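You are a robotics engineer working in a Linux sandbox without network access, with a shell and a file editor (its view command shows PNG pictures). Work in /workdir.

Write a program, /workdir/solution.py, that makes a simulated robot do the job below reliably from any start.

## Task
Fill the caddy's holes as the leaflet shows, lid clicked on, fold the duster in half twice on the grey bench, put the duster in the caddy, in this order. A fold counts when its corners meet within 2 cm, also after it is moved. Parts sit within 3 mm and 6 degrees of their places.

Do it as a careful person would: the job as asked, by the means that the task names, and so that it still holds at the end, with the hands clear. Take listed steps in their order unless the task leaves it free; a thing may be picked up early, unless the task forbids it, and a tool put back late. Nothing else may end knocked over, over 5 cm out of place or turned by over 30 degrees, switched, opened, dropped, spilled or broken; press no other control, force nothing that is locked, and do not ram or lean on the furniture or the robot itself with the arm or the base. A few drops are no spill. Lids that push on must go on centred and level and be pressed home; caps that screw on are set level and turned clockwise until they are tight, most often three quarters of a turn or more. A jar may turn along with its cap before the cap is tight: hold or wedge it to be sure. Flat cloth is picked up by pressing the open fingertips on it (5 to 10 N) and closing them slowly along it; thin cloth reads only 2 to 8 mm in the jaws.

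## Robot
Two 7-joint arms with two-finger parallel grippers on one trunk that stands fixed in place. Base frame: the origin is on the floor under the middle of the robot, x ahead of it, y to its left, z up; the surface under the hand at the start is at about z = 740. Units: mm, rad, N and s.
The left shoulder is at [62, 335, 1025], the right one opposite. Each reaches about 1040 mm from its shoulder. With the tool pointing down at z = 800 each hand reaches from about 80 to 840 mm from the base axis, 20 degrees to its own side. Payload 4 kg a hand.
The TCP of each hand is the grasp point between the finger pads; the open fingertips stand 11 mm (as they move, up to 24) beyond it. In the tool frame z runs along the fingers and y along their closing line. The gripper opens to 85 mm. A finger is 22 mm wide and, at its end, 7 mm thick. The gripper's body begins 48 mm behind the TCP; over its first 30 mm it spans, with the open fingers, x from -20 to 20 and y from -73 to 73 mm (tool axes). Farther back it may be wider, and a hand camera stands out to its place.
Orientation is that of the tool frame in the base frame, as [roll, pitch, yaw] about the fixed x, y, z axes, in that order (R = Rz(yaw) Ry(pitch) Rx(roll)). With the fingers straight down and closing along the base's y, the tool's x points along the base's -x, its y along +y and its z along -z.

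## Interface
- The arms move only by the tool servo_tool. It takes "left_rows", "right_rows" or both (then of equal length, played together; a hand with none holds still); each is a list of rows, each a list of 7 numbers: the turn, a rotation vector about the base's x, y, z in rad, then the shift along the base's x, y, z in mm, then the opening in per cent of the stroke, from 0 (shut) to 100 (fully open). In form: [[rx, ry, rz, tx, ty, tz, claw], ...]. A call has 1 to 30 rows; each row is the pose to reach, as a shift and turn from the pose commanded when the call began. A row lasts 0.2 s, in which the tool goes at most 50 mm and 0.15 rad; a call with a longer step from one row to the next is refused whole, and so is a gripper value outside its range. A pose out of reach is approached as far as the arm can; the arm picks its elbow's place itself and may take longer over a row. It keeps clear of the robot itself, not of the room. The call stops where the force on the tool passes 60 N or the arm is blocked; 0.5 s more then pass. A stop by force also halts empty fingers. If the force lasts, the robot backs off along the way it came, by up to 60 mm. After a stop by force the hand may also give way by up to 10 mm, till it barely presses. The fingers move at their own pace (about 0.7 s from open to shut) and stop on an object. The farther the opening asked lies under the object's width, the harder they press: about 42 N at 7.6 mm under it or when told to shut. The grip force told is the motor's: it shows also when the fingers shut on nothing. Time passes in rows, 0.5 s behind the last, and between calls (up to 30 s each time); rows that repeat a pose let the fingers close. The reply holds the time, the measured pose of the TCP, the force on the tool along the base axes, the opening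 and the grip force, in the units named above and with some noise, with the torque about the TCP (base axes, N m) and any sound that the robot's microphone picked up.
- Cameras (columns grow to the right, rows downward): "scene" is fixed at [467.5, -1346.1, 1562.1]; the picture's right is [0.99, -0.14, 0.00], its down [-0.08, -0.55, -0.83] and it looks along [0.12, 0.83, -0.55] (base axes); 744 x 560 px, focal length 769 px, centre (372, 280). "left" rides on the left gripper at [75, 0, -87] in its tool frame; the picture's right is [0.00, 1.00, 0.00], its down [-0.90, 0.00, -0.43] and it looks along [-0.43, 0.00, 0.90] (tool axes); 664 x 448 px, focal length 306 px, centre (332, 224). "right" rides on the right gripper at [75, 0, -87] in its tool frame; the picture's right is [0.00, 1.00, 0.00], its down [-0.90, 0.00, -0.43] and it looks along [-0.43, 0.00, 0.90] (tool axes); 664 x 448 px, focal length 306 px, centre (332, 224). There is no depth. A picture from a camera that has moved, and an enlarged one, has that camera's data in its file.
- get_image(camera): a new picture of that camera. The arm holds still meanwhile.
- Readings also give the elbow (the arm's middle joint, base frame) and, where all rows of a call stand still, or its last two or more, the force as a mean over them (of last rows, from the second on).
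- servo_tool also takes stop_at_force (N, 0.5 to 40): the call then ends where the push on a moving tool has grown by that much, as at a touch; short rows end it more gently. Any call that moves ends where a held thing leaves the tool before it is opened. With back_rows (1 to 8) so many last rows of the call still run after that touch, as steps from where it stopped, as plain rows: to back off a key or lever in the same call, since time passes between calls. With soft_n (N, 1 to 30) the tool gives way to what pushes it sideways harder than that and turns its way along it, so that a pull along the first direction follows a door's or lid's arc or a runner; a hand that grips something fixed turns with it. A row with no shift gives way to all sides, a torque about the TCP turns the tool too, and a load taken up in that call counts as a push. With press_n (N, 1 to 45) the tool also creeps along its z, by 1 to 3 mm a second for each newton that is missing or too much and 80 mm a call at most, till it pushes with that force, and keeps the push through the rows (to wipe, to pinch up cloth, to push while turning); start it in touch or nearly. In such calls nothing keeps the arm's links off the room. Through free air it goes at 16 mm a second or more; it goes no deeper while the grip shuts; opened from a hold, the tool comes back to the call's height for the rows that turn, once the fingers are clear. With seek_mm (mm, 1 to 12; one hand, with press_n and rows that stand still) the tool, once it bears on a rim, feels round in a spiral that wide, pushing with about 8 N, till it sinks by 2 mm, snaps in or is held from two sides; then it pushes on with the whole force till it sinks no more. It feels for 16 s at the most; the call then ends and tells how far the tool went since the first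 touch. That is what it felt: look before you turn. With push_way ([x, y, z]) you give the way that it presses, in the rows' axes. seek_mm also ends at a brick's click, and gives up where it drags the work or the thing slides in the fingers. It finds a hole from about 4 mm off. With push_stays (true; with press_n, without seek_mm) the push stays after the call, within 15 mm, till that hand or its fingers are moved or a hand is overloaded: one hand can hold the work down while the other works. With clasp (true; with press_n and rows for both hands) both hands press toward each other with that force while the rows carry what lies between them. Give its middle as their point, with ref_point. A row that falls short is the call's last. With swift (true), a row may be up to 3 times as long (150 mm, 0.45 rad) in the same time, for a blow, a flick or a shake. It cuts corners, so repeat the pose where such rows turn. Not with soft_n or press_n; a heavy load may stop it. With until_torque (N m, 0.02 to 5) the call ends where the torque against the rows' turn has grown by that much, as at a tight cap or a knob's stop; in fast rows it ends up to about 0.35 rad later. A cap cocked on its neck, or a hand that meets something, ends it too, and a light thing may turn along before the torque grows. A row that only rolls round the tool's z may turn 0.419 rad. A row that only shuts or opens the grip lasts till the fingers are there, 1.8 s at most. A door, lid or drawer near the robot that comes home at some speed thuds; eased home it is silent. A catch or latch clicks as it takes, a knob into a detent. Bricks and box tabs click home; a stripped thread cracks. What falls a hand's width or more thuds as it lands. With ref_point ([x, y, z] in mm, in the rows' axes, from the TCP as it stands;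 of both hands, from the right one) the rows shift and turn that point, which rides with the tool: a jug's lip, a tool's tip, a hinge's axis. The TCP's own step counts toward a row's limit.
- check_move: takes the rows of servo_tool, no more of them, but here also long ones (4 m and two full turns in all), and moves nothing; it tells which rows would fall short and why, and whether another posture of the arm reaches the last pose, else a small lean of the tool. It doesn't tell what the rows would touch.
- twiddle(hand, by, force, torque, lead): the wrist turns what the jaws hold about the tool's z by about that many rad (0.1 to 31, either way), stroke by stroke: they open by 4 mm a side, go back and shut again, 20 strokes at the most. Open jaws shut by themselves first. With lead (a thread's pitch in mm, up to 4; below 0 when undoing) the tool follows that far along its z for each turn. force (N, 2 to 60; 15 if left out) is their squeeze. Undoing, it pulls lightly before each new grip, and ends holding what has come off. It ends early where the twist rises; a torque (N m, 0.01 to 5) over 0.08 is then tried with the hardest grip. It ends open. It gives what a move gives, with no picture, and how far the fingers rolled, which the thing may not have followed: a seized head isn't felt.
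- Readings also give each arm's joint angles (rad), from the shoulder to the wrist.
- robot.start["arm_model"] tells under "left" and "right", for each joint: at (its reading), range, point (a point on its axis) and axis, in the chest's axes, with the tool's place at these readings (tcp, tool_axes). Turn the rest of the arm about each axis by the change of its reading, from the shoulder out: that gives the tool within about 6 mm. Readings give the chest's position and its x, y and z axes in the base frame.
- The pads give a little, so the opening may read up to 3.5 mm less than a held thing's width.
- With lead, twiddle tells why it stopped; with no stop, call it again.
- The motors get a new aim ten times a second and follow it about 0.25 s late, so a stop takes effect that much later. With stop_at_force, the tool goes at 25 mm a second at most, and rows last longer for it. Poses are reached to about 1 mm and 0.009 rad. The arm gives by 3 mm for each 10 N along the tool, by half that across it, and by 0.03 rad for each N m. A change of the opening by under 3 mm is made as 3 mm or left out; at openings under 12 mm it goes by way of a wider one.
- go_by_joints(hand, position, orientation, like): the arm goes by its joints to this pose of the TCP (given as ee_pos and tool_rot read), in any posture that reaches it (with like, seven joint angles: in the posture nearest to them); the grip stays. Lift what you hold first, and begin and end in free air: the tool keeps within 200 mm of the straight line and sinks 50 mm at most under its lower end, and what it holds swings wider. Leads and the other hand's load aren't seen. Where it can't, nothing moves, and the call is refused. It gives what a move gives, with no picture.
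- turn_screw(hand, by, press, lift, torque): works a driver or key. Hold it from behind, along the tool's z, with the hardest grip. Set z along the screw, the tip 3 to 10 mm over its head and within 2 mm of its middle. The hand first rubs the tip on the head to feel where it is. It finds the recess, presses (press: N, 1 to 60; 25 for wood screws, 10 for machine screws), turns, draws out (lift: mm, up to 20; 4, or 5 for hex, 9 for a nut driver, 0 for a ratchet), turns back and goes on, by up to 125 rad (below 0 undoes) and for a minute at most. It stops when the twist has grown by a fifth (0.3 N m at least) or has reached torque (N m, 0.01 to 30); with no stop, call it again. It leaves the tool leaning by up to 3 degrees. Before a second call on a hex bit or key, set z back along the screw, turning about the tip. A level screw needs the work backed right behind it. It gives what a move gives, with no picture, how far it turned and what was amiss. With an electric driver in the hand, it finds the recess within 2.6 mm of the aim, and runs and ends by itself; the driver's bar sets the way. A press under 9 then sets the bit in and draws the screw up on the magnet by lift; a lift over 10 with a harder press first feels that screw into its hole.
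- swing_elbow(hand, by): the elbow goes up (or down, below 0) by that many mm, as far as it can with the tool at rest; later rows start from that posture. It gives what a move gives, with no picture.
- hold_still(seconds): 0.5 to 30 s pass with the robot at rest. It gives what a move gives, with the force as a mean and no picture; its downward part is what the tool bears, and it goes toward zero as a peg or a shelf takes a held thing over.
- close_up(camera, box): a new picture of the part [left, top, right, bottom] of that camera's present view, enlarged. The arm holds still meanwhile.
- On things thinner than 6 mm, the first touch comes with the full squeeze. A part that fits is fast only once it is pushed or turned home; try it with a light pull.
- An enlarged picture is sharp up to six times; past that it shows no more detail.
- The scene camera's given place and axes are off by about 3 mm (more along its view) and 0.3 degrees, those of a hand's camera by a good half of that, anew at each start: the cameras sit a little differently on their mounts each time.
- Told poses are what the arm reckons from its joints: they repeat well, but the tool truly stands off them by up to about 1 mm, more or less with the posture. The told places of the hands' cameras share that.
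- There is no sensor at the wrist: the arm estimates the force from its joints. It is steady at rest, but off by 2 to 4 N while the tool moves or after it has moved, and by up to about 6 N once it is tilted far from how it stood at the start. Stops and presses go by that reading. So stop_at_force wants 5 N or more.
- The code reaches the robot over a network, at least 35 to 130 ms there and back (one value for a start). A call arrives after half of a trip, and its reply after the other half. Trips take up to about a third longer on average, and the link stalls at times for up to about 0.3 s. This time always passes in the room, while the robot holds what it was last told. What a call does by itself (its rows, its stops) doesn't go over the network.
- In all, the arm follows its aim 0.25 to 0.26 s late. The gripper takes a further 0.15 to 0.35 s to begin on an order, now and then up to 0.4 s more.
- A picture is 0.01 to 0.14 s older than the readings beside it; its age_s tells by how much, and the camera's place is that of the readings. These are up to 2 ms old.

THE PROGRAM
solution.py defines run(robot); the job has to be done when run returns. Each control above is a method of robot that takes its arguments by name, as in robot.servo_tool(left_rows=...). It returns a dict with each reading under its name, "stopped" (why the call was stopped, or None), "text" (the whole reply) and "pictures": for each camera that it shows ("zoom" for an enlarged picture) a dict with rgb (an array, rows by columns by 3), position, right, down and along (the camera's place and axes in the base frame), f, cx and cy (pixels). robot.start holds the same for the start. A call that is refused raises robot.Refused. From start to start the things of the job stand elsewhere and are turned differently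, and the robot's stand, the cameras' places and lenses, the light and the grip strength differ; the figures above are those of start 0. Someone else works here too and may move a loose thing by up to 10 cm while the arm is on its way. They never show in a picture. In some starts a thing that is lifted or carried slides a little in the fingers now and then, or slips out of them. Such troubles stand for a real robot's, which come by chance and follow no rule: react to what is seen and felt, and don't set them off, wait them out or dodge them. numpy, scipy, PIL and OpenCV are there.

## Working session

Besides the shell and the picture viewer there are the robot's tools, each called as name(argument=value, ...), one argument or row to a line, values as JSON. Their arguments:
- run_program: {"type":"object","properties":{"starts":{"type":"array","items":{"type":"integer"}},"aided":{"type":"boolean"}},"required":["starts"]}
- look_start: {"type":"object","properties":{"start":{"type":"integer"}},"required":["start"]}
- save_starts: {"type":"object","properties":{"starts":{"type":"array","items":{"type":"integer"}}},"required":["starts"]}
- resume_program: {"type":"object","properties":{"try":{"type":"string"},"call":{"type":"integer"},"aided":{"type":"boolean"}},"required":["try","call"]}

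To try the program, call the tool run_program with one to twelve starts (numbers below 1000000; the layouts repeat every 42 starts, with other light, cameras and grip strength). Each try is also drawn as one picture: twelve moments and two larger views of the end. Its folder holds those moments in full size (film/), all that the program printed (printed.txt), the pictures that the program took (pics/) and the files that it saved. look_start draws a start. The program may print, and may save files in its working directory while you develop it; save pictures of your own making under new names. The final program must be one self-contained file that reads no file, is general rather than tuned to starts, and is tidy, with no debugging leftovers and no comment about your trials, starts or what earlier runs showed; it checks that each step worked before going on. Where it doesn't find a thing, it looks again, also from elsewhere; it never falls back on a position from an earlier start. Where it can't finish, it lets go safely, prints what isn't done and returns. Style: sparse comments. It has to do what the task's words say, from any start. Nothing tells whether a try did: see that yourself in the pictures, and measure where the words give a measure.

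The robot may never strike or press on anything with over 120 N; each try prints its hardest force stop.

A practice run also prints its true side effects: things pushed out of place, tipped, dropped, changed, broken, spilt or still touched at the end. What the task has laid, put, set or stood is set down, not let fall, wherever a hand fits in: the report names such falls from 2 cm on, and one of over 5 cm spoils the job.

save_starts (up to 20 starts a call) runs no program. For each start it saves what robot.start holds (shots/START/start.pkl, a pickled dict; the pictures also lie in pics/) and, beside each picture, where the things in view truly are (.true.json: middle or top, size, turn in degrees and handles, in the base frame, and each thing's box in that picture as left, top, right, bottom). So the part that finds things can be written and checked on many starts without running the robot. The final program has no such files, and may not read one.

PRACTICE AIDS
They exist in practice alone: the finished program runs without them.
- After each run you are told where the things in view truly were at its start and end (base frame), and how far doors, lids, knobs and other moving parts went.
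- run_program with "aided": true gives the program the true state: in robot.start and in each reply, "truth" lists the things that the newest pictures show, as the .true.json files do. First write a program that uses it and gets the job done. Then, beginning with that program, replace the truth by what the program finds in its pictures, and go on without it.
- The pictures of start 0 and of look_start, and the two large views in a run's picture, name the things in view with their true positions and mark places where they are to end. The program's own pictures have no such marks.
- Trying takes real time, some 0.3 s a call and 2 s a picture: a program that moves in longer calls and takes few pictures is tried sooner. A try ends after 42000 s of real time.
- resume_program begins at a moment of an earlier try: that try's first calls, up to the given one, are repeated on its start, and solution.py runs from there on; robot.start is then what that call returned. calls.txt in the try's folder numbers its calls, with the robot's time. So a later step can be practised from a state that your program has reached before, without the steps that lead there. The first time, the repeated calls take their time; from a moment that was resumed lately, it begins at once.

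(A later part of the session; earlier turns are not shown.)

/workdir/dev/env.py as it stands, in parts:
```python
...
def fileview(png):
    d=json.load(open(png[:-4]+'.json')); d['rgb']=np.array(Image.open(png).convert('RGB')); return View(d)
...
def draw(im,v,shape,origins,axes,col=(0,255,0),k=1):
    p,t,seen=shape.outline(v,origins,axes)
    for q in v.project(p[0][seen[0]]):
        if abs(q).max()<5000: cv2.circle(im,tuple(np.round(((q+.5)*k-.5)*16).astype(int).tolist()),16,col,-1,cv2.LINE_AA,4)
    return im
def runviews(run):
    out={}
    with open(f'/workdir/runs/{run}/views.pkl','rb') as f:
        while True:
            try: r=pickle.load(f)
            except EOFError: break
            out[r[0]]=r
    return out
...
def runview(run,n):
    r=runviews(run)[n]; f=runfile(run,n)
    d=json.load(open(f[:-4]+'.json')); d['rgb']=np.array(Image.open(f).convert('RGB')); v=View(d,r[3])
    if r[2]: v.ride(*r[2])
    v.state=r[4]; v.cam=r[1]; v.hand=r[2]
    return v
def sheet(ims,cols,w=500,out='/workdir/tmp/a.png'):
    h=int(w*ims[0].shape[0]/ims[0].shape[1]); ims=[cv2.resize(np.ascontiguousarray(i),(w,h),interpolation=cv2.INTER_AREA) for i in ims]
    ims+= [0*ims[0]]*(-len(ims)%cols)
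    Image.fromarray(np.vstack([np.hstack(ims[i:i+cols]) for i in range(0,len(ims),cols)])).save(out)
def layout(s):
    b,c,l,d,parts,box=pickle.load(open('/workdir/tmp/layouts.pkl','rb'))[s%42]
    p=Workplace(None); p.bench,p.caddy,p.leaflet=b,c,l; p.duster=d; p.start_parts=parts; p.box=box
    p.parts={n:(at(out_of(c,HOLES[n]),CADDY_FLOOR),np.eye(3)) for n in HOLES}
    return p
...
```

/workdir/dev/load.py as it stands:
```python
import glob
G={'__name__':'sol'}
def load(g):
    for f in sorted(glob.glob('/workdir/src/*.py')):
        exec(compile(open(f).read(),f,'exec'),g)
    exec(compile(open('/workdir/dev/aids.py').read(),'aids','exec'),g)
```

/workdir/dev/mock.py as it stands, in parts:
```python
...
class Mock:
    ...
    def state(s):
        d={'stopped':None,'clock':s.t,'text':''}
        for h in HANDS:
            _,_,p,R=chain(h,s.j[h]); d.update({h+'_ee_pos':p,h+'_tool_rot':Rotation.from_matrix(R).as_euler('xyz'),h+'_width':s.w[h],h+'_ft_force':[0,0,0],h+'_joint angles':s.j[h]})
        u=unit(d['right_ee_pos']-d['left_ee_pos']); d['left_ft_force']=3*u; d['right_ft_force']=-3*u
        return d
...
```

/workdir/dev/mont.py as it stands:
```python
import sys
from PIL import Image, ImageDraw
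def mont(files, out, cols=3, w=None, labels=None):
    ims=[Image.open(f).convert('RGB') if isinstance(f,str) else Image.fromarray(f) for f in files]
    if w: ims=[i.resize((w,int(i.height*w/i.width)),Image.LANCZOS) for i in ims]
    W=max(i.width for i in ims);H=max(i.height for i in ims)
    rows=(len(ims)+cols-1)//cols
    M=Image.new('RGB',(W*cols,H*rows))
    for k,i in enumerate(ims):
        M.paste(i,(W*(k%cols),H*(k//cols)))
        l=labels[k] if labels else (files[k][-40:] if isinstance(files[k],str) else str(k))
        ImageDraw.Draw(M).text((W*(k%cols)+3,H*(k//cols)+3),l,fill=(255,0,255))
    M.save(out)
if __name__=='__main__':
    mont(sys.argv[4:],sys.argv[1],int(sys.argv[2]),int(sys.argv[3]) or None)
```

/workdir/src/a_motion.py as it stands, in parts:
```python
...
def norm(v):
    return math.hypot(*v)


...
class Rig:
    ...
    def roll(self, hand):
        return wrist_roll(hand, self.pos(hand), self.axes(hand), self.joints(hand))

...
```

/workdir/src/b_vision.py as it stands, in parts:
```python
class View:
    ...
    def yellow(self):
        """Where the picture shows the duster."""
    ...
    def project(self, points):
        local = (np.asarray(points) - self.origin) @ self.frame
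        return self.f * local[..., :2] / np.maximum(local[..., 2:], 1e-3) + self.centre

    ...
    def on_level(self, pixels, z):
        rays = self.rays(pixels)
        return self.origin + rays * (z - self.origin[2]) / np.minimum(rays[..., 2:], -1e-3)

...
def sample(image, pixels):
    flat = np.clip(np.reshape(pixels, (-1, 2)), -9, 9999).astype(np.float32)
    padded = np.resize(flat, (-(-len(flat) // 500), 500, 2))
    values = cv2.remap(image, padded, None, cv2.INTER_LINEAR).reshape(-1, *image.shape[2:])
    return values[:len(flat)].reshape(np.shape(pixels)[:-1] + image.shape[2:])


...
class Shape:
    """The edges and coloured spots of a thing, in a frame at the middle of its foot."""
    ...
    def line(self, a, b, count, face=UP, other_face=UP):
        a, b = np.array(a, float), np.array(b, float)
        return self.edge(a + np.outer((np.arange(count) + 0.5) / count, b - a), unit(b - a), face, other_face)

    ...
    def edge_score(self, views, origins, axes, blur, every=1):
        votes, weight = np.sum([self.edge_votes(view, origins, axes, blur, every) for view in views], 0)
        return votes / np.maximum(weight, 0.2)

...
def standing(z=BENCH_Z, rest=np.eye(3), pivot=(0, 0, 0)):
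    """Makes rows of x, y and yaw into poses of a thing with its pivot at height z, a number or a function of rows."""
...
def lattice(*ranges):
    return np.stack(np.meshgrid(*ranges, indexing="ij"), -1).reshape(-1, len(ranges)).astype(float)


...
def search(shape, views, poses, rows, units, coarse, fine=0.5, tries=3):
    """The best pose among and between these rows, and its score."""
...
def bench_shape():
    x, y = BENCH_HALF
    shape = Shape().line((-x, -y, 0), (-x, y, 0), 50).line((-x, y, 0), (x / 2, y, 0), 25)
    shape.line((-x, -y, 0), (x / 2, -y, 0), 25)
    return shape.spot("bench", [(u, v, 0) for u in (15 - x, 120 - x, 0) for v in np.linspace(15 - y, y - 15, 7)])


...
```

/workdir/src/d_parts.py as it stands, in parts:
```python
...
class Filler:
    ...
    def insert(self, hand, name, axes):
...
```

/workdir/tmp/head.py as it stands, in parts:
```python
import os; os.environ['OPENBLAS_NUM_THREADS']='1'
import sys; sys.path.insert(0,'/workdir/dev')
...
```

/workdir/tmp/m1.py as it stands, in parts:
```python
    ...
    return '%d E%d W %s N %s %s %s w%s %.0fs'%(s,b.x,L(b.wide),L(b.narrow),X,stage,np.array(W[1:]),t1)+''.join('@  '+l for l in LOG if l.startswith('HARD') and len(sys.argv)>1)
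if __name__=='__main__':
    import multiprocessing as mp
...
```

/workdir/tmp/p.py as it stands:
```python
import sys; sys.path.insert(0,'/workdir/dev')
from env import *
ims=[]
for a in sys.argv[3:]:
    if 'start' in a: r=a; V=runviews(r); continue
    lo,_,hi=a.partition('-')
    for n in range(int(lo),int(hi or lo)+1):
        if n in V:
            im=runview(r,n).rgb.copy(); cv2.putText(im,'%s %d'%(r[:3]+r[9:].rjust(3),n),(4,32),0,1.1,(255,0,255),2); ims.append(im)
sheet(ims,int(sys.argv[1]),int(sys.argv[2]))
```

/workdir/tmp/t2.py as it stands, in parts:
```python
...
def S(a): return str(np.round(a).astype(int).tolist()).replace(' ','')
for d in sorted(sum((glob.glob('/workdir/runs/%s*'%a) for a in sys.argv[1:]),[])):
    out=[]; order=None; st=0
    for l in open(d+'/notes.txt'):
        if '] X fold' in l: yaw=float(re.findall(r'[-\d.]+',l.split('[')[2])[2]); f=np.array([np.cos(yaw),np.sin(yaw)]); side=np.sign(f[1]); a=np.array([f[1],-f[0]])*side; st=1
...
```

View /workdir/tmp/a.png

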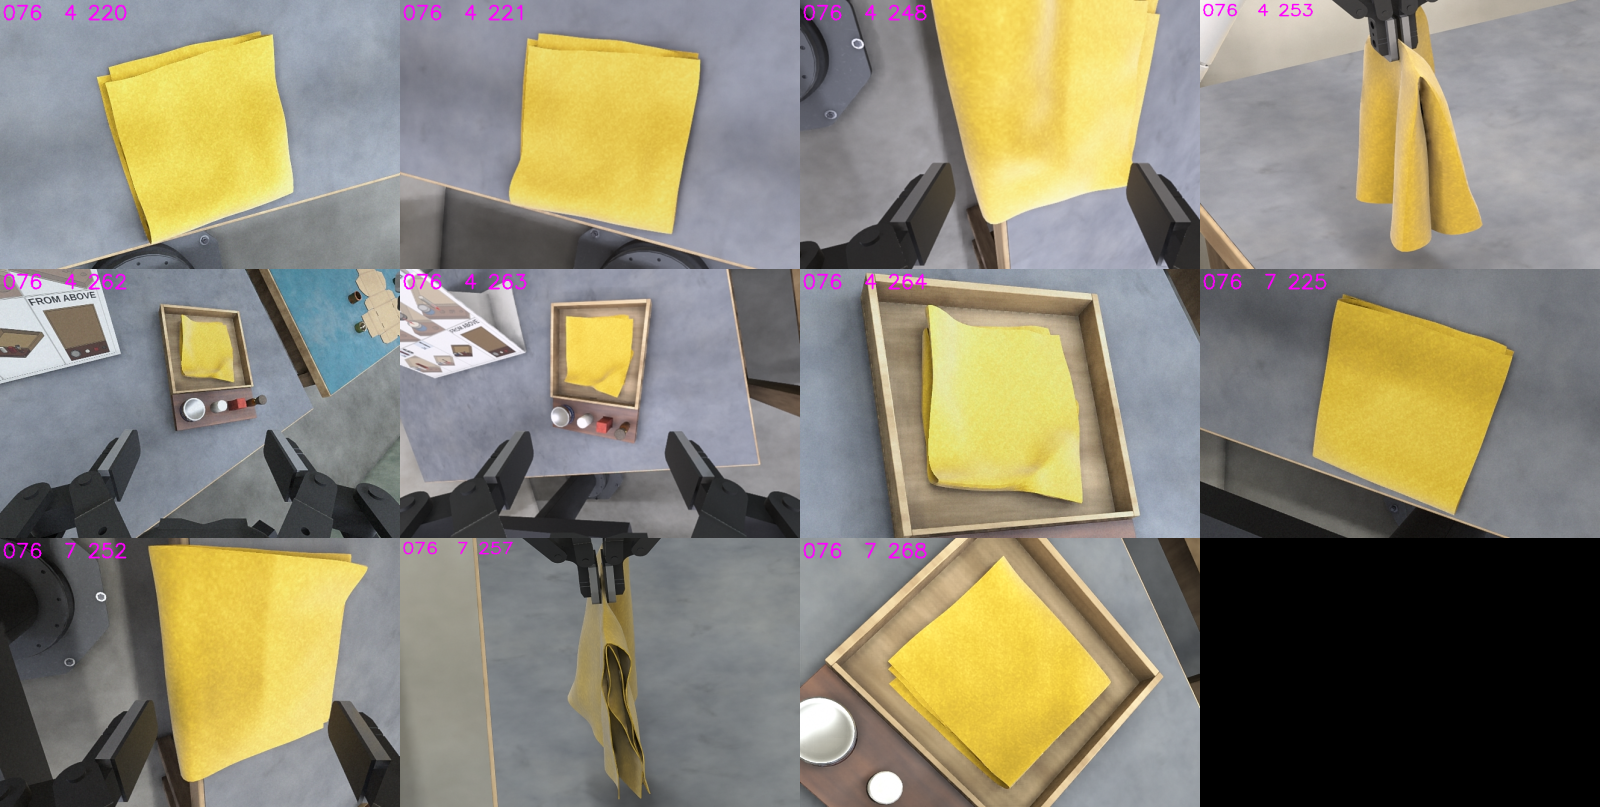

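```bash
cd /workdir && cat dev/env.py | sed -n 1,80p | cut -c1-220; sed -n 1,110p src/b_vision.py
```

```text
import sys,pickle,json,glob,os; sys.path.insert(0,'/workdir/dev')
import load; load.load(globals())
from mont import mont
from PIL import Image
def mkview(d):
    v=View.__new__(View); v.__dict__.update(d); return v
def fileview(png):
    d=json.load(open(png[:-4]+'.json')); d['rgb']=np.array(Image.open(png).convert('RGB')); return View(d)
def true_of(s):
    T={}
    for k in (s%42,s%42+42,s%42+84):
        for f in glob.glob(f'/workdir/shots/{k}/pics/*.true.json'):
            for t in json.load(open(f))['things']: T[t['name']]=t
    return T
def mkview(d,cast=None):
    return View(dict(rgb=d['rgb'],position=d['origin'],right=d['frame'][:,0],down=d['frame'][:,1],along=d['frame'][:,2],f=d['f'],cx=d['centre'][0]+.5,cy=d['centre'][1]+.5),cast)
def draw(im,v,shape,origins,axes,col=(0,255,0),k=1):
    p,t,seen=shape.outline(v,origins,axes)
    for q in v.project(p[0][seen[0]]):
        if abs(q).max()<5000: cv2.circle(im,tuple(np.round(((q+.5)*k-.5)*16).astype(int).tolist()),16,col,-1,cv2.LINE_AA,4)
    return im
def runviews(run):
    out={}
    with open(f'/workdir/runs/{run}/views.pkl','rb') as f:
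        while True:
            try: r=pickle.load(f)
            except EOFError: break
            out[r[0]]=r
    return out
def runfile(run,n):
    fs=sorted(f for f in glob.glob(f'/workdir/runs/{run}/pics/*.png') if not os.path.basename(f).startswith('000_'))
    fs.sort(key=lambda f:int(os.path.basename(f).split('_')[0]))
    ks=sorted(runviews(run)); return fs[len(fs)-len(ks)+ks.index(n)]
def runview(run,n):
    r=runviews(run)[n]; f=runfile(run,n)
    d=json.load(open(f[:-4]+'.json')); d['rgb']=np.array(Image.open(f).convert('RGB')); v=View(d,r[3])
    if r[2]: v.ride(*r[2])
    v.state=r[4]; v.cam=r[1]; v.hand=r[2]
    return v
def sheet(ims,cols,w=500,out='/workdir/tmp/a.png'):
    h=int(w*ims[0].shape[0]/ims[0].shape[1]); ims=[cv2.resize(np.ascontiguousarray(i),(w,h),interpolation=cv2.INTER_AREA) for i in ims]
    ims+= [0*ims[0]]*(-len(ims)%cols)
    Image.fromarray(np.vstack([np.hstack(ims[i:i+cols]) for i in range(0,len(ims),cols)])).save(out)
def layout(s):
    b,c,l,d,parts,box=pickle.load(open('/workdir/tmp/layouts.pkl','rb'))[s%42]
    p=Workplace(None); p.bench,p.caddy,p.leaflet=b,c,l; p.duster=d; p.start_parts=parts; p.box=box
    p.parts={n:(at(out_of(c,HOLES[n]),CADDY_FLOOR),np.eye(3)) for n in HOLES}
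    return p
def plan_im(p,polys=(),label=''):
    im=np.full((200,300,3),255,np.uint8); f=lambda q:np.c_[160-np.array(q)[:,1]/6.2,195-np.array(q)[:,0]/6.2].astype(np.int32)
    R=lambda fr,a,b,c=None:out_of(fr,[(a,b),(-a,b),(-a,-b if c is None else c),(a,-b if c is None else c)])
    cv2.polylines(im,[f(R(p.bench,360,620))],True,(0,0,0)); cv2.fillPoly(im,[f(R(p.caddy,113,155))],(200,150,90)); cv2.fillPoly(im,[f(R(p.caddy,113,-71,-155))],(130,60,30)); cv2.fillPoly(im,[f(R(p.leaflet,210,100))],(150
    cv2.fillPoly(im,[f(p.box)],(240,220,0))
    for q in f(list(p.start_parts.values())): cv2.circle(im,tuple(q.tolist()),3,(0,0,200),-1)
    for h in HANDS: cv2.circle(im,tuple(f([SHOULDER[h]])[0].tolist()),int(712/6.2),(0,180,0))
    for q in polys: cv2.polylines(im,[f(q)],True,(255,0,0))
    cv2.putText(im,label,(2,12),0,0.45,(255,0,255)); return im
def looks(run,cams=('left',),r=260,mark=True):
    ims=[]
    for n,rec in sorted(runviews(run).items()):
        if rec[1] not in cams: continue
        v=runview(run,n); t=[t for t in v.state.get('truth') or [] if t['name']=='duster']
        if rec[1]=='scene':
            h=v.rgb.shape[0]; im=cv2.resize(v.rgb[:,(v.rgb.shape[1]-h)//2:][:,:h],(520,520))
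        else:
            y=v.yellow()
            if y.sum()<800 or v.origin[2]<1000 or v.f>345: continue
            c=v.on_level(np.argwhere(y).mean(0)[::-1],742) if not t else t[0]['centre']
            s=np.linspace(r,-r,520); P=at(c,742)+np.dstack([*np.meshgrid(s,s,indexing='ij'),np.zeros((520,520))])
            im=cv2.remap(v.rgb,v.project(P).astype(np.float32),None,cv2.INTER_CUBIC)
            if t and mark:
                for i,k in enumerate(t[0]['own_corners']):
                    q=v.on_level(v.project(np.array(k)),742); cv2.circle(im,(int(260-(q[1]-c[1])*260/r),int(260-(q[0]-c[0])*260/r)),4,[(255,0,0),(0,160,0),(0,0,255),(255,255,255)][i],-1)
        cv2.putText(im,'%s %d'%(run,n),(4,22),0,0.7,(255,0,255),2); ims.append(im)
    return ims
class View:
    """A picture with its camera. Its tones are log red/green, blue/green and brightness against the bench."""

    def __init__(self, picture, cast=None):
        self.rgb = np.ascontiguousarray(picture["rgb"], np.uint8)
        self.origin = np.array(picture["position"], float)
        self.frame = np.array([picture["right"], picture["down"], picture["along"]], float).T
        self.f = float(picture["f"])
        self.centre = np.array([picture["cx"], picture["cy"]], float) - 0.5
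        self.size = np.array(self.rgb.shape[1::-1])
        self.open = np.ones(self.rgb.shape[:2], np.float32)
        self.log = np.log(self.rgb.astype(np.float32) + 8)
        self.tensors = {}
        self.balance(cast)

    def balance(self, cast, bench=None):
        red, green, blue = cv2.split(cv2.GaussianBlur(self.log, (0, 0), 0.8))
        tones = np.dstack([red - green, blue - green, green])
        low, high = bench or ((400, -600), (800, 500))
        pixels = np.dstack(np.meshgrid(np.arange(0, self.size[0], 6), np.arange(0, self.size[1], 6)))
        ground = self.on_level(pixels, BENCH_Z)[..., :2]
        some = tones[::6, ::6]
        grey = np.all(np.abs(some[..., :2] - (0 if cast is None else cast)) < (0.14 if cast is None else 0.06), -1)
        grey &= some[..., 2] > 4.2
        chosen = grey & np.all((ground > low) & (ground < high), -1)
        if chosen.sum() < 100:
            chosen = grey if grey.sum() >= 100 else np.ones_like(grey)
        usual = np.median(some[chosen], 0)
        self.cast = usual[:2] if cast is None else cast
        self.tones = tones - np.float32([*self.cast, usual[2]])

    def ride(self, pos, axes, width, offset):
        """Corrects the place of a hand's camera and blanks out its own fingers."""
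        self.origin = self.origin + axes @ offset
        half, tip = width / 2, fingertip(width)
        boxes = [((-12, 12), (half - 1, half + 10), (tip - 40, tip + 1)),
                 ((-12, 12), (half, half + 16), (tip - 45, tip - 6)),
                 ((-19, 19), (half + 2, half + 36), (tip - 62, tip - 37)),
                 ((-20, 20), (0, 75), (-70, -47))]
        for box, side in itertools.product(boxes, (1, -1)):
            self.blank(pos + (lattice(*box) * [1, side, 1]) @ axes.T)

    def blank(self, points):
        """Leaves out the part of the picture that a convex thing with these points covers."""
        pixels = np.clip(self.project(points), -5000, 5000).astype(np.int32)
        self.open = cv2.fillConvexPoly(self.open.copy(), cv2.convexHull(pixels), 0.0)

    def without(self, things, heap=()):
        """This view with these things left out, and the yellow that reaches these places on the bench."""
        view = copy.copy(self)
        if len(heap):
            labels = cv2.connectedComponents(cv2.dilate(self.yellow().astype(np.uint8), np.ones((3, 3))))[1]
            pixels = self.project(np.c_[heap, np.full(len(heap), BENCH_Z + 14)])
            columns, rows = pixels[np.all((pixels > 0) & (pixels < self.size - 1), 1)].astype(int).T
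            view.open = self.open * ~(np.isin(labels, labels[rows, columns]) & (labels > 0))
        for points in things:
            if np.all((points - self.origin) @ self.frame[:, 2] > 5):
                view.blank(points)
        return view

    def yellow(self):
        """Where the picture shows the duster."""
        red, blue, light = cv2.split(self.tones)
        sure = (blue < -0.6) & (red < 0.4) & (light > -0.9) & (self.open > 0)
        likely = (blue < -0.33 - 0.3 * np.maximum(red - 0.1, 0)) & (red < 0.42)
        count, labels = cv2.connectedComponents(likely.astype(np.uint8), connectivity=4)
        votes = np.bincount(labels[sure], minlength=count)
        return likely & (votes > max(30, 0.03 * votes.max()))[labels]

    def project(self, points):
        local = (np.asarray(points) - self.origin) @ self.frame
        return self.f * local[..., :2] / np.maximum(local[..., 2:], 1e-3) + self.centre

    def rays(self, pixels):
        flat = (np.asarray(pixels, float) - self.centre) / self.f
        return np.concatenate([flat, np.ones_like(flat[..., :1])], -1) @ self.frame.T

    def on_level(self, pixels, z):
        rays = self.rays(pixels)
        return self.origin + rays * (z - self.origin[2]) / np.minimum(rays[..., 2:], -1e-3)

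    def scale(self, point):
        """Pixels to a millimetre at this point."""
        return self.f / max((np.asarray(point) - self.origin) @ self.frame[:, 2], 30.0)

    def shows(self, points):
        return sample(self.open, self.project(points)) > 0.9

    def tensor(self, blur):
        step = max(0, round(2 * math.log2(max(blur, 0.1) / 0.8)))
        if step not in self.tensors:
            blur = 0.8 * 2 ** (step / 2)
            fine = max(0.7, blur / 2)
            smooth = cv2.GaussianBlur(self.log, (0, 0), fine)
            gx, gy = (cv2.Sobel(smooth, cv2.CV_32F, i, 1 - i, scale=0.125) for i in (1, 0))
            products = np.dstack([(a * b).mean(2) for a, b in ((gx, gx), (gx, gy), (gy, gy))])
            self.tensors[step] = cv2.GaussianBlur(products, (0, 0), blur) * 9 * math.hypot(fine, 0.8) * blur
        return self.tensors[step]


def sample(image, pixels):
    flat = np.clip(np.reshape(pixels, (-1, 2)), -9, 9999).astype(np.float32)
    padded = np.resize(flat, (-(-len(flat) // 500), 500, 2))
    values = cv2.remap(image, padded, None, cv2.INTER_LINEAR).reshape(-1, *image.shape[2:])
    return values[:len(flat)].reshape(np.shape(pixels)[:-1] + image.shape[2:])


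TONES = {
    "red": ((0.55, -0.35, -1.5), (1.0, 0.05, 0.0)),
    "white": ((-0.04, -0.07, 0.3), (0.05, 0.04, 1.5)),
```

```bash
cd /workdir && cat > tmp/nz.py <<'E'
# corner zooms of NEAT events: cols w runs...
import sys,re; sys.path.insert(0,'/workdir/dev')
from env import *
def events(pats):
    for d in sorted(sum((glob.glob('/workdir/runs/%s*'%a) for a in pats),[])):
        run=d[14:]; last=None
        for l in open(d+'/notes.txt'):
            if '] LOOK' in l: last=int(l[1:].split()[0])
            m=re.search(r'\[(\d+) .*NEAT ([123]) .*gap ([\d.]+)',l)
            if m: yield run,last,int(m[1]),int(m[2]),float(m[3])
def kof(v): return np.array([t for t in v.state['truth'] if t['name']=='duster'][0]['own_corners'])
if __name__=='__main__':
    ims=[]
    for run,a,b,st,g in events(sys.argv[4:]):
        if str(st) not in sys.argv[3]: continue
        for n in range(a+1,b+1):
            if n not in runviews(run): continue
            v=runview(run,n); k=kof(v); c=k[np.linalg.norm(v.project(k)-v.size/2,axis=1).argmin()]
            s=np.linspace(35,-35,350); P=c+np.dstack([*np.meshgrid(s,s,indexing='ij'),np.zeros((350,350))])
            im=cv2.remap(v.log[...,:2].mean(2),v.project(P).astype(np.float32),None,cv2.INTER_CUBIC); y=cv2.remap(v.yellow().astype(np.float32),v.project(P).astype(np.float32),None,1)>.5
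            im=np.dstack([np.clip(170+(im-np.median(im[y]))*600,0,255).astype(np.uint8)]*3)
            for q in k:
                q=v.on_level(v.project(q),c[2]); cv2.circle(im,(int(175-5*(q[1]-c[1])),int(175-5*(q[0]-c[0]))),2,(255,0,0),-1)
            cv2.putText(im,'%s %d s%d g%d'%(run[9:],n,st,g),(4,22),0,0.7,(255,0,255),2); ims.append(im)
    sheet(ims,int(sys.argv[1]),int(sys.argv[2]))
E
python3 tmp/nz.py 6 260 123 076_start0 076_start7 076_start12
```

```text
(no output)
```

View /workdir/tmp/a.png

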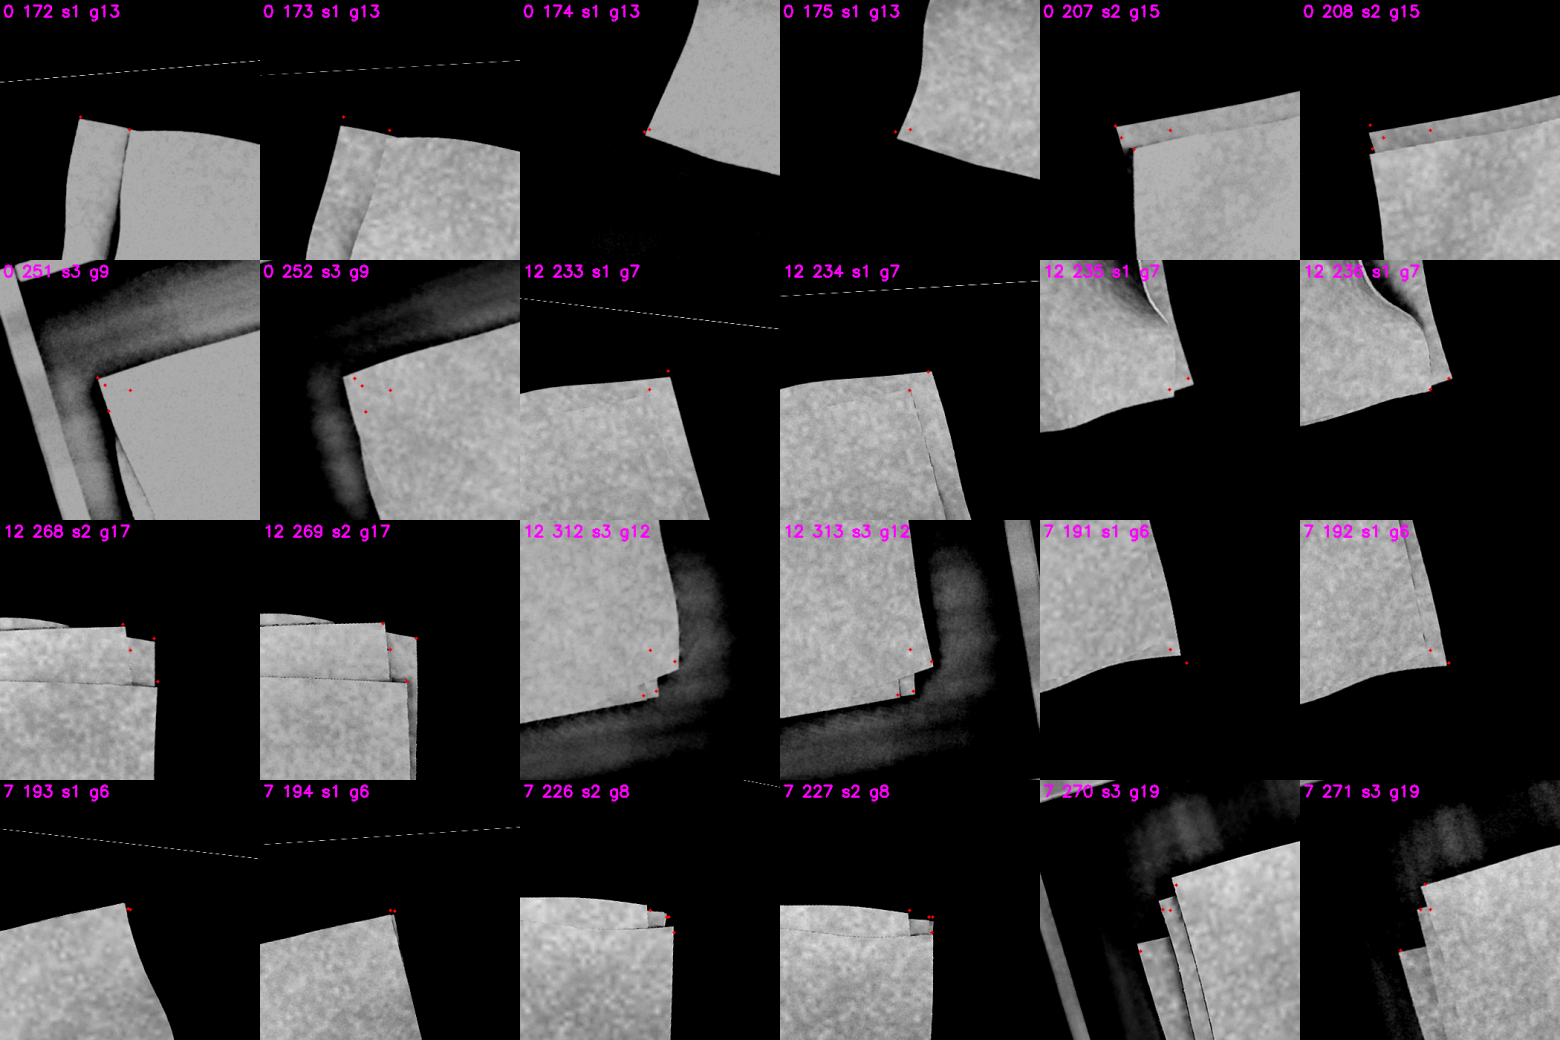

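```bash
cd /workdir && sed -n 110,374p src/b_vision.py; grep -h furniture runs/076_start16/notes.txt; python3 tmp/p.py 3 520 076_start16 1-5
```

```text
    "white": ((-0.04, -0.07, 0.3), (0.05, 0.04, 1.5)),
    "pale": ((-0.03, -0.14, 0.0), (0.06, 0.03, 1.5)),
    "cream": ((-0.02, -0.25, 0.25), (0.1, -0.04, 1.5)),
    "blue": ((-1.2, 0.15, -1.5), (-0.1, 0.9, 0.1)),
    "bristle": ((0.05, -0.24, -1.4), (0.16, -0.07, 0.0)),
    "brass": ((0.1, -0.9, -1.2), (0.3, -0.4, 0.4)),
    "handle": ((0.19, -0.4, -1.5), (0.5, -0.1, -0.1)),
    "steel": ((-0.03, -0.13, -0.4), (0.06, 0.04, 1.5)),
    "tray": ((0.08, -0.33, -0.3), (0.19, -0.19, 0.7)),
    "block": ((0.14, -0.26, -0.7), (0.42, -0.03, 0.1)),
    "bench": ((-0.04, -0.03, -0.5), (0.02, 0.08, 0.25)),
}


def likeness(tones, low, high):
    outside = np.maximum(np.maximum(low - tones, tones - high), 0) / np.float32([0.04, 0.04, 0.15])
    return np.exp(-0.5 * (outside ** 2).sum(-1))


class Shape:
    """The edges and coloured spots of a thing, in a frame at the middle of its foot."""

    def __init__(self, profile=()):
        self.profile = np.array(profile, float)
        self.edges = np.zeros((0, 4, 3))
        self.spots = np.zeros((0, 4, 3))

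    def edge(self, points, tangents, face, other_face):
        rows = np.stack(np.broadcast_arrays(points, tangents, face, other_face), 1)
        self.edges = np.concatenate([self.edges, rows])
        return self

    def line(self, a, b, count, face=UP, other_face=UP):
        a, b = np.array(a, float), np.array(b, float)
        return self.edge(a + np.outer((np.arange(count) + 0.5) / count, b - a), unit(b - a), face, other_face)

    def frame(self, middle, half, z, count):
        corners = [at(np.add(middle, np.multiply(half, s)), z) for s in ((1, 1), (-1, 1), (-1, -1), (1, -1))]
        for k in range(4):
            self.line(corners[k - 1], corners[k], count)
        return self

    def ring(self, radius, z, count, end=0, middle=(0, 0)):
        """A circle on the side of a round thing, or at its upper (1) or lower (-1) end."""
        out = np.array([at(way(a), 0) for a in (np.arange(count) + 0.5) * 2 * math.pi / count])
        return self.edge(at(middle, z) + radius * out, np.cross(UP, out), out, end * UP if end else out)

    def spot(self, tone, points, facing=UP):
        rows = np.stack(np.broadcast_arrays(np.atleast_2d(points), unit(facing), *TONES[tone]), 1)
        self.spots = np.concatenate([self.spots, rows])
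        return self

    def facing(self, view, origins, axes):
        """The camera's place in the thing's frame; a round thing is spun to face it."""
        eye = np.einsum("nij,ni->nj", axes, view.origin - origins)
        if not len(self.profile):
            return eye, axes
        spun = axes @ turn(np.outer(np.arctan2(eye[:, 1], eye[:, 0]), UP))
        return np.stack([np.hypot(eye[:, 0], eye[:, 1]), 0 * eye[:, 0], eye[:, 2]], 1), spun

    def covered(self, points, eye):
        """Whether the top of a round thing hides these points."""
        if not len(self.profile):
            return np.zeros(points.shape[:2], bool)
        radius, top = self.profile[-1]
        sight = eye[:, None] - points
        share = (top - points[..., 2]) / np.maximum(sight[..., 2], 1e-3)
        crossing = points[..., :2] + share[..., None] * sight[..., :2]
        return (points[..., 2] < top - 12) & ((crossing ** 2).sum(-1) < (radius - 0.3) ** 2)

    def outline(self, view, origins, axes, every=1):
        eye, axes = self.facing(view, origins, axes)
        points, tangents, face, other_face = self.edges[::every].transpose(1, 0, 2)
        seen = np.maximum(eye @ face.T - (points * face).sum(1), eye @ other_face.T - (points * other_face).sum(1)) > 0
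        points, tangents = (np.broadcast_to(a, (len(eye),) + a.shape) for a in (points, tangents))
        if len(self.profile) and self.profile[-1, 1] > 20:
            z = np.repeat(np.arange(4, self.profile[-1, 1] - 2, 6 * every), 2)
            radius = np.interp(z, self.profile[:, 1], self.profile[:, 0])
            angle = np.arccos(np.minimum(radius / np.maximum(eye[:, :1], 1e-3), 1)) * np.resize([1, -1], len(z))
            sides = np.stack(np.broadcast_arrays(radius * np.cos(angle), radius * np.sin(angle), z), -1)
            points = np.concatenate([points, sides], 1)
            tangents = np.concatenate([tangents, np.broadcast_to(UP, sides.shape)], 1)
            seen = np.concatenate([seen, eye[:, :1] > radius + 0.1 * np.abs(eye[:, 2:])], 1)
        back = axes.transpose(0, 2, 1)
        return origins[:, None] + points @ back, tangents @ back, seen & ~self.covered(points, eye)

    def edge_votes(self, view, origins, axes, blur, every=1):
        points, tangents, seen = self.outline(view, origins, axes, every)
        pixels = view.project(points)
        dx, dy = np.moveaxis(view.project(points + tangents) - pixels, -1, 0)
        xx, xy, yy = np.moveaxis(sample(view.tensor(blur * view.scale(origins.mean(0))), pixels), -1, 0)
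        crosswise = np.maximum(xx * dy * dy - 2 * xy * dx * dy + yy * dx * dx, 0) / (dx * dx + dy * dy + 1e-9)
        strength = np.maximum(np.sqrt(crosswise) - np.sqrt(np.maximum(xx + yy - crosswise, 0)), 0)
        weight = seen * sample(view.open, pixels)
        return (weight * strength / (strength + 0.15)).mean(1), weight.mean(1)

    def tone_votes(self, view, origins, axes):
        eye, axes = self.facing(view, origins, axes)
        points, facing, low, high = self.spots.transpose(1, 0, 2)
        seen = eye @ facing.T - (points * facing).sum(1) > 0.2 * np.linalg.norm(eye, axis=1, keepdims=True)
        points = np.broadcast_to(points, (len(eye),) + points.shape)
        pixels = view.project(origins[:, None] + points @ axes.transpose(0, 2, 1))
        weight = (seen & ~self.covered(points, eye)) * sample(view.open, pixels)
        return (weight * likeness(sample(view.tones, pixels), low, high)).mean(1), weight.mean(1)

    def tone_score(self, views, origins, axes):
        votes, weight = np.sum([self.tone_votes(view, origins, axes) for view in views], 0)
        return votes / np.maximum(weight, 0.25)

    def edge_score(self, views, origins, axes, blur, every=1):
        votes, weight = np.sum([self.edge_votes(view, origins, axes, blur, every) for view in views], 0)
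        return votes / np.maximum(weight, 0.2)

    def score(self, views, origins, axes, blur, every=1):
        return self.edge_score(views, origins, axes, blur, every) * (0.2 + 0.8 * self.tone_score(views, origins, axes))


def standing(z=BENCH_Z, rest=np.eye(3), pivot=(0, 0, 0)):
    """Makes rows of x, y and yaw into poses of a thing with its pivot at height z, a number or a function of rows."""
    def poses(rows):
        axes = turn(np.outer(rows[:, 2], UP)) @ rest
        heights = z(rows) if callable(z) else np.full(len(rows), z)
        return np.c_[rows[:, :2], heights] - axes @ np.asarray(pivot, float), axes
    return poses


def lattice(*ranges):
    return np.stack(np.meshgrid(*ranges, indexing="ij"), -1).reshape(-1, len(ranges)).astype(float)


def refine(shape, views, poses, row, units, coarse, fine=0.5):
    """Climbs to the best pose near row, in steps and with a blur that shrink from coarse to fine."""
    near = [0, -0.5, 0.5, -1, 1, -1.7, 1.7][:{1: 7, 2: 7, 3: 5}.get(np.count_nonzero(units), 3)]
    moves = lattice(*[np.array(near) * u if u else [0] for u in units])
    row, step = np.array(row, float), float(coarse)
    for _ in range(60):
        judge = shape.score if step > 2.5 else shape.edge_score
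        index = int(np.argmax(judge(views, *poses(row + 1.5 * step * moves), max(step, fine))))
        row = row + 1.5 * step * moves[index]
        if index == 0:
            step /= 2
            if step < fine / 10:
                break
    return row, float(shape.score(views, *poses(row[None]), fine)[0])


def search(shape, views, poses, rows, units, coarse, fine=0.5, tries=3):
    """The best pose among and between these rows, and its score."""
    def in_chunks(function, some):
        return np.concatenate([function(*poses(c)) for c in np.array_split(some, len(some) // 4000 + 1)])

    tones = in_chunks(lambda *pose: shape.tone_score(views, *pose), rows)
    rows = rows[tones >= 0.7 * tones.max() - 0.05] if tones.max() > 0.15 else rows[:1]
    if len(rows) > 1500:
        rows = rows[np.argsort(-in_chunks(lambda *pose: shape.score(views, *pose, coarse, 4), rows))[:1500]]
    scores = in_chunks(lambda *pose: shape.score(views, *pose, coarse), rows)
    found = []
    while len(rows) and len(found) < tries:
        row = rows[np.argmax(scores)]
        found.append(refine(shape, views, poses, row, units, coarse, fine))
        apart = np.linalg.norm(rows[:, :2] - row[:2], axis=1) > 4 * coarse
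        rows, scores = rows[apart], scores[apart]
    return max(found, key=lambda pair: pair[1])


PAD_BIAS = np.array([-0.1, 0.0, -0.2])
FRONT = (1, 0, 0)
BENCH_HALF = np.array([360.0, 620.0])
BLOCK_TOP, CADDY_FLOOR, TRAY_TOP = BENCH_Z + 22, BENCH_Z + 6, BENCH_Z + 34
TRAY_MIDDLE = np.array([0.0, 42.0])
HOLES = {"can": np.array([-74.0, -113.0]), "stick": np.array([-8.0, -113.0]),
         "bar": np.array([43.0, -113.0]), "brush": np.array([90.0, -113.0])}


def bar_shape():
    shape = Shape().spot("red", [(x, y, 62) for x in (-7, 7) for y in (-7, 7)])
    for k in range(4):
        out, side = at(way(k * math.pi / 2), 0), at(way((k + 1) * math.pi / 2), 0)
        shape.line(11.7 * out - 10 * side + 61.7 * UP, 11.7 * out + 10 * side + 61.7 * UP, 5, out, UP)
        shape.line(11.7 * out - 10 * side + 0.3 * UP, 11.7 * out + 10 * side + 0.3 * UP, 4, out, -UP)
        shape.line(11.7 * (out + side), 11.7 * (out + side) + 62 * UP, 7, out, side)
        shape.spot("red", [12 * out + z * UP for z in (8, 30, 52)], out)
    return shape


def block_shape(holes=tuple(HOLES)):
    shape = Shape().spot("block", [(x, y, 22) for x in (-106, -36, 18, 68, 106) for y in (-145, -95)])
    shape.line((-113, -155, 22), (113, -155, 22), 16)
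    for x in (-113, 113):
        shape.line((x, -155, 22), (x, -78, 22), 7)
    for name, radius, count in (("can", 27, 28), ("stick", 14, 20), ("brush", 9, 20)):
        if name in holes:
            shape.ring(radius, 22, count, 1, HOLES[name])
    return shape.frame(HOLES["bar"], (13, 13), 22, 6) if "bar" in holes else shape


def caddy_shape():
    shape = block_shape().frame(TRAY_MIDDLE, (113, 113), 34, 12).frame(TRAY_MIDDLE, (105, 105), 34, 8)
    return shape.spot("tray", [(x, 42 + y, 6) for x in (-75, 0, 75) for y in (-75, 0, 75)])


def leaflet_point(x, rise):
    return np.array([x, -96 + 153 * rise, 5 + 259 * rise])


def leaflet_shape():
    shape, face = Shape(), unit([0, -259, 153])
    corners = [leaflet_point(*c) for c in ((-210, 0), (210, 0), (210, 1), (-210, 1))]
    for k in range(4):
        shape.line(corners[k - 1], corners[k], 14, face, face)
    return shape.spot("white", [leaflet_point(x, r) for x in (-195, -100, 0, 100, 195) for r in (0.05, 0.45, 0.93)], face)


def bench_shape():
    x, y = BENCH_HALF
    shape = Shape().line((-x, -y, 0), (-x, y, 0), 50).line((-x, y, 0), (x / 2, y, 0), 25)
    shape.line((-x, -y, 0), (x / 2, -y, 0), 25)
    return shape.spot("bench", [(u, v, 0) for u in (15 - x, 120 - x, 0) for v in np.linspace(15 - y, y - 15, 7)])


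SHAPES = {
    "can": Shape([(26, 0), (26, 33), (25.2, 34), (25.2, 42)]).ring(25, 42, 40, 1).ring(26, 0.5, 16, -1)
    .spot("cream", [(-8, 0, 38), (10, 0, 38), (0, 14, 38), (0, -14, 38)])
    .spot("blue", [(26, 0, 15), (26, 0, 28), (22.5, 13, 22), (22.5, -13, 22), (26, 0, 5)], FRONT)
    .spot("steel", [(25, 0, 38)], FRONT),
    "lid": Shape([(27, 0), (26.5, 11)]).ring(26, 10.3, 40, 1).ring(27, 1, 40, -1)
    .spot("steel", [(0, 0, 11), (18, 0, 11), (-18, 0, 11), (0, 18, 11), (0, -18, 11)]),
    "stick": Shape([(13, 0), (13, 56)]).ring(12.6, 55.5, 28, 1).ring(12.8, 0.5, 16, -1)
    .spot("white", [(6, 0, 56), (-6, 6, 56), (-6, -6, 56)]).spot("pale", [(13, 0, z) for z in (18, 32, 46)], FRONT),
    "bar": bar_shape(),
    "brush": Shape([(8, 0), (8, 18), (10, 32), (10, 46), (8, 51), (8, 58), (12.2, 80)]).ring(12.1, 80, 28, 1)
    .ring(7.3, 0.6, 14, -1).ring(8.3, 50, 12).spot("bristle", [(5, 0, 80), (-4, 4, 80), (-4, -4, 80)])
    .spot("handle", [(9, 0, 26), (10, 0, 40)], FRONT).spot("brass", [(8, y, 54) for y in (-3, 0, 3)], FRONT)
    .spot("bristle", [(9.5, 0, 66), (11, 0, 74)], FRONT),
}
PARTS = tuple(SHAPES)


def pad_shape(width):
    """The outline of the finger pads in the tool frame, as the hand's own camera sees it."""
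    shape, tip = Shape(), fingertip(width)
    for y in (width / 2, -width / 2):
        out = math.copysign(1, y)
        shape.line((10, y + 1.5 * out, tip - 2.7), (10, y + 6 * out, tip - 2.7), 12, FRONT, FRONT)
        shape.line((11, y + 6.3 * out, tip - 14), (11, y + 6.3 * out, tip - 6), 8, FRONT, FRONT)
        shape.line((-11, y, tip - 30), (-11, y, tip - 7), 12, FRONT, FRONT)
        shape.line((-5, y, tip), (5, y, tip), 12, FRONT, FRONT)
    return shape


def mount_offset(views, width):
    """Where a hand's camera truly sits against its told place, from the sight of its fingers."""
    shape, shift = pad_shape(width), np.zeros(3)
    views = [copy.copy(view) for view in views]
    for view in views:
        view.open = np.ones_like(view.open)
    for step, reach in ((1.0, 6), (0.3, 4), (0.08, 4)):
        shifts = shift + step * lattice(*[np.arange(-reach, reach + 1)] * 3)
        votes = 0
        for view in views:
            axes = view.frame @ CAMERA_AXES.T
            origins = view.origin - (CAMERA_AT + shifts) @ axes.T
            votes += shape.edge_votes(view, origins, np.broadcast_to(axes, (len(shifts), 3, 3)), max(0.6 * step, 0.25))[0]
        shift = shifts[np.argmax(votes)]
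    return shift - PAD_BIAS
[4 t7] furniture [677.5 298.6  -0. ] 0.49 [866.2 -56.9  -1.6] 0.65
```

View /workdir/tmp/a.png

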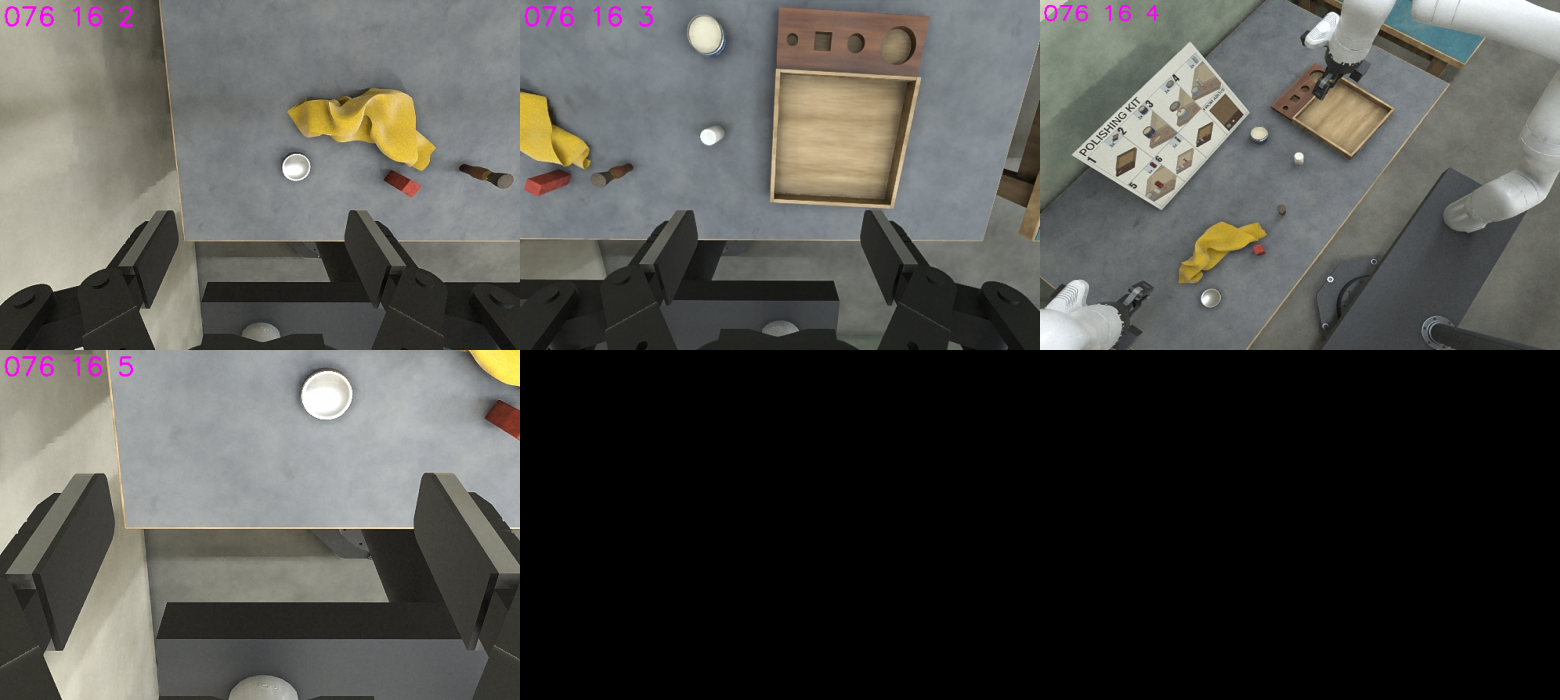

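```bash
cd /workdir && cat > tmp/b1.py <<'E'
import os; os.environ['OPENBLAS_NUM_THREADS']='1'
import sys,re; sys.path.insert(0,'/workdir/dev')
import env
from env import *
env.note=lambda *a:None
def rim_scores(views,x,ys):
    votes=[]
    for view in views:
        pixels=view.project(lattice(x+np.arange(10,620,12),ys,[BENCH_Z]).reshape(-1,len(ys),3))
        warm=sample(view.tones[...,0]-view.tones[...,1]+view.tones[...,2]/2,pixels)
        ridge=warm-np.maximum(np.roll(warm,7,1),np.roll(warm,-7,1))
        votes.append(ndimage.maximum_filter1d((ridge>0.03)*(sample(view.open,pixels)>.9),9))
    return np.max(votes,0).mean(0)
def one(d):
    run=d[14:]; V=runviews(run); s=int(run.split('start')[1].split('_')[0])
    views=[runview(run,n) for n in (2,3,4)]+[fileview(f) for f in sorted(glob.glob(d+'/pics/000_*.png')) if 'scene' not in f]
    b=layout(s).bench; ys=np.arange(-500,500,1.5); rows=np.c_[ys*0+b[0],ys,ys*0]; x,y=BENCH_HALF
    E=[Shape().line((-x,k*(y-3),0),(x/2,k*(y-3),0),25).edge_score(views,*standing()(rows),2.5) for k in (1,-1)]
    sc=np.sqrt(E[0]*E[1]); ok=abs(ys-b[1])<15
    Y=np.arange(-1120,1120.); r=rim_scores(views,b[0]-360,Y); s2=(r[:-1233]+r[1233:])/2; ok2=abs(Y[:-1233]+616.5-b[1])<15
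    return run[:3]+'_'+run[9:],sc[ok].max(),sc[~ok].max(),s2[ok2].max(),s2[~ok2].max()
if __name__=='__main__':
    import multiprocessing as mp
    D=[d for d in sorted(glob.glob('/workdir/runs/*start*')) if os.path.exists(d+'/notes.txt') and open(d+'/notes.txt').readline().startswith('[4 t')]
    R=mp.Pool(2).map(one,D); print(len(R))
    for k in (1,3): print([(r[0],round(r[k],2),round(r[k+1],2)) for r in sorted([(r[0],*map(float,r[1:])) for r in R],key=lambda r:r[k]-r[k+1])[:8]])
E
time python3 tmp/b1.py
```

```text
88
[('012_2', 0.38, 0.31), ('070_2', 0.38, 0.31), ('037_2', 0.38, 0.31), ('010_36', 0.38, 0.23), ('070_36', 0.39, 0.23), ('070_0', 0.37, 0.21), ('071_0', 0.37, 0.21), ('076_0', 0.37, 0.21)]
[('010_36', 0.44, 0.44), ('070_36', 0.44, 0.43), ('012_2', 0.72, 0.59), ('037_2', 0.72, 0.59), ('070_2', 0.72, 0.59), ('070_0', 0.52, 0.34), ('071_0', 0.52, 0.34), ('076_0', 0.52, 0.34)]
real	0m14.847s
user	0m23.682s
sys	0m1.807s
```

```bash
cd /workdir && cat > tmp/b2.py <<'E'
import sys; sys.path.insert(0,'/workdir/dev')
from env import *
run='070_start2'; b=layout(2).bench; print(b); ims=[]
for n in (2,3,4):
    v=runview(run,n); im=v.rgb.copy()
    for y,c in ((b[1],(0,255,0)),(-132,(255,0,0))): draw(im,v,bench_shape(),*standing()(np.array([[b[0],y,0]])),c)
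    ims.append(im)
sheet(ims,3,520)
E
python3 tmp/b2.py
```

```text
[825. -30.   0.]
```

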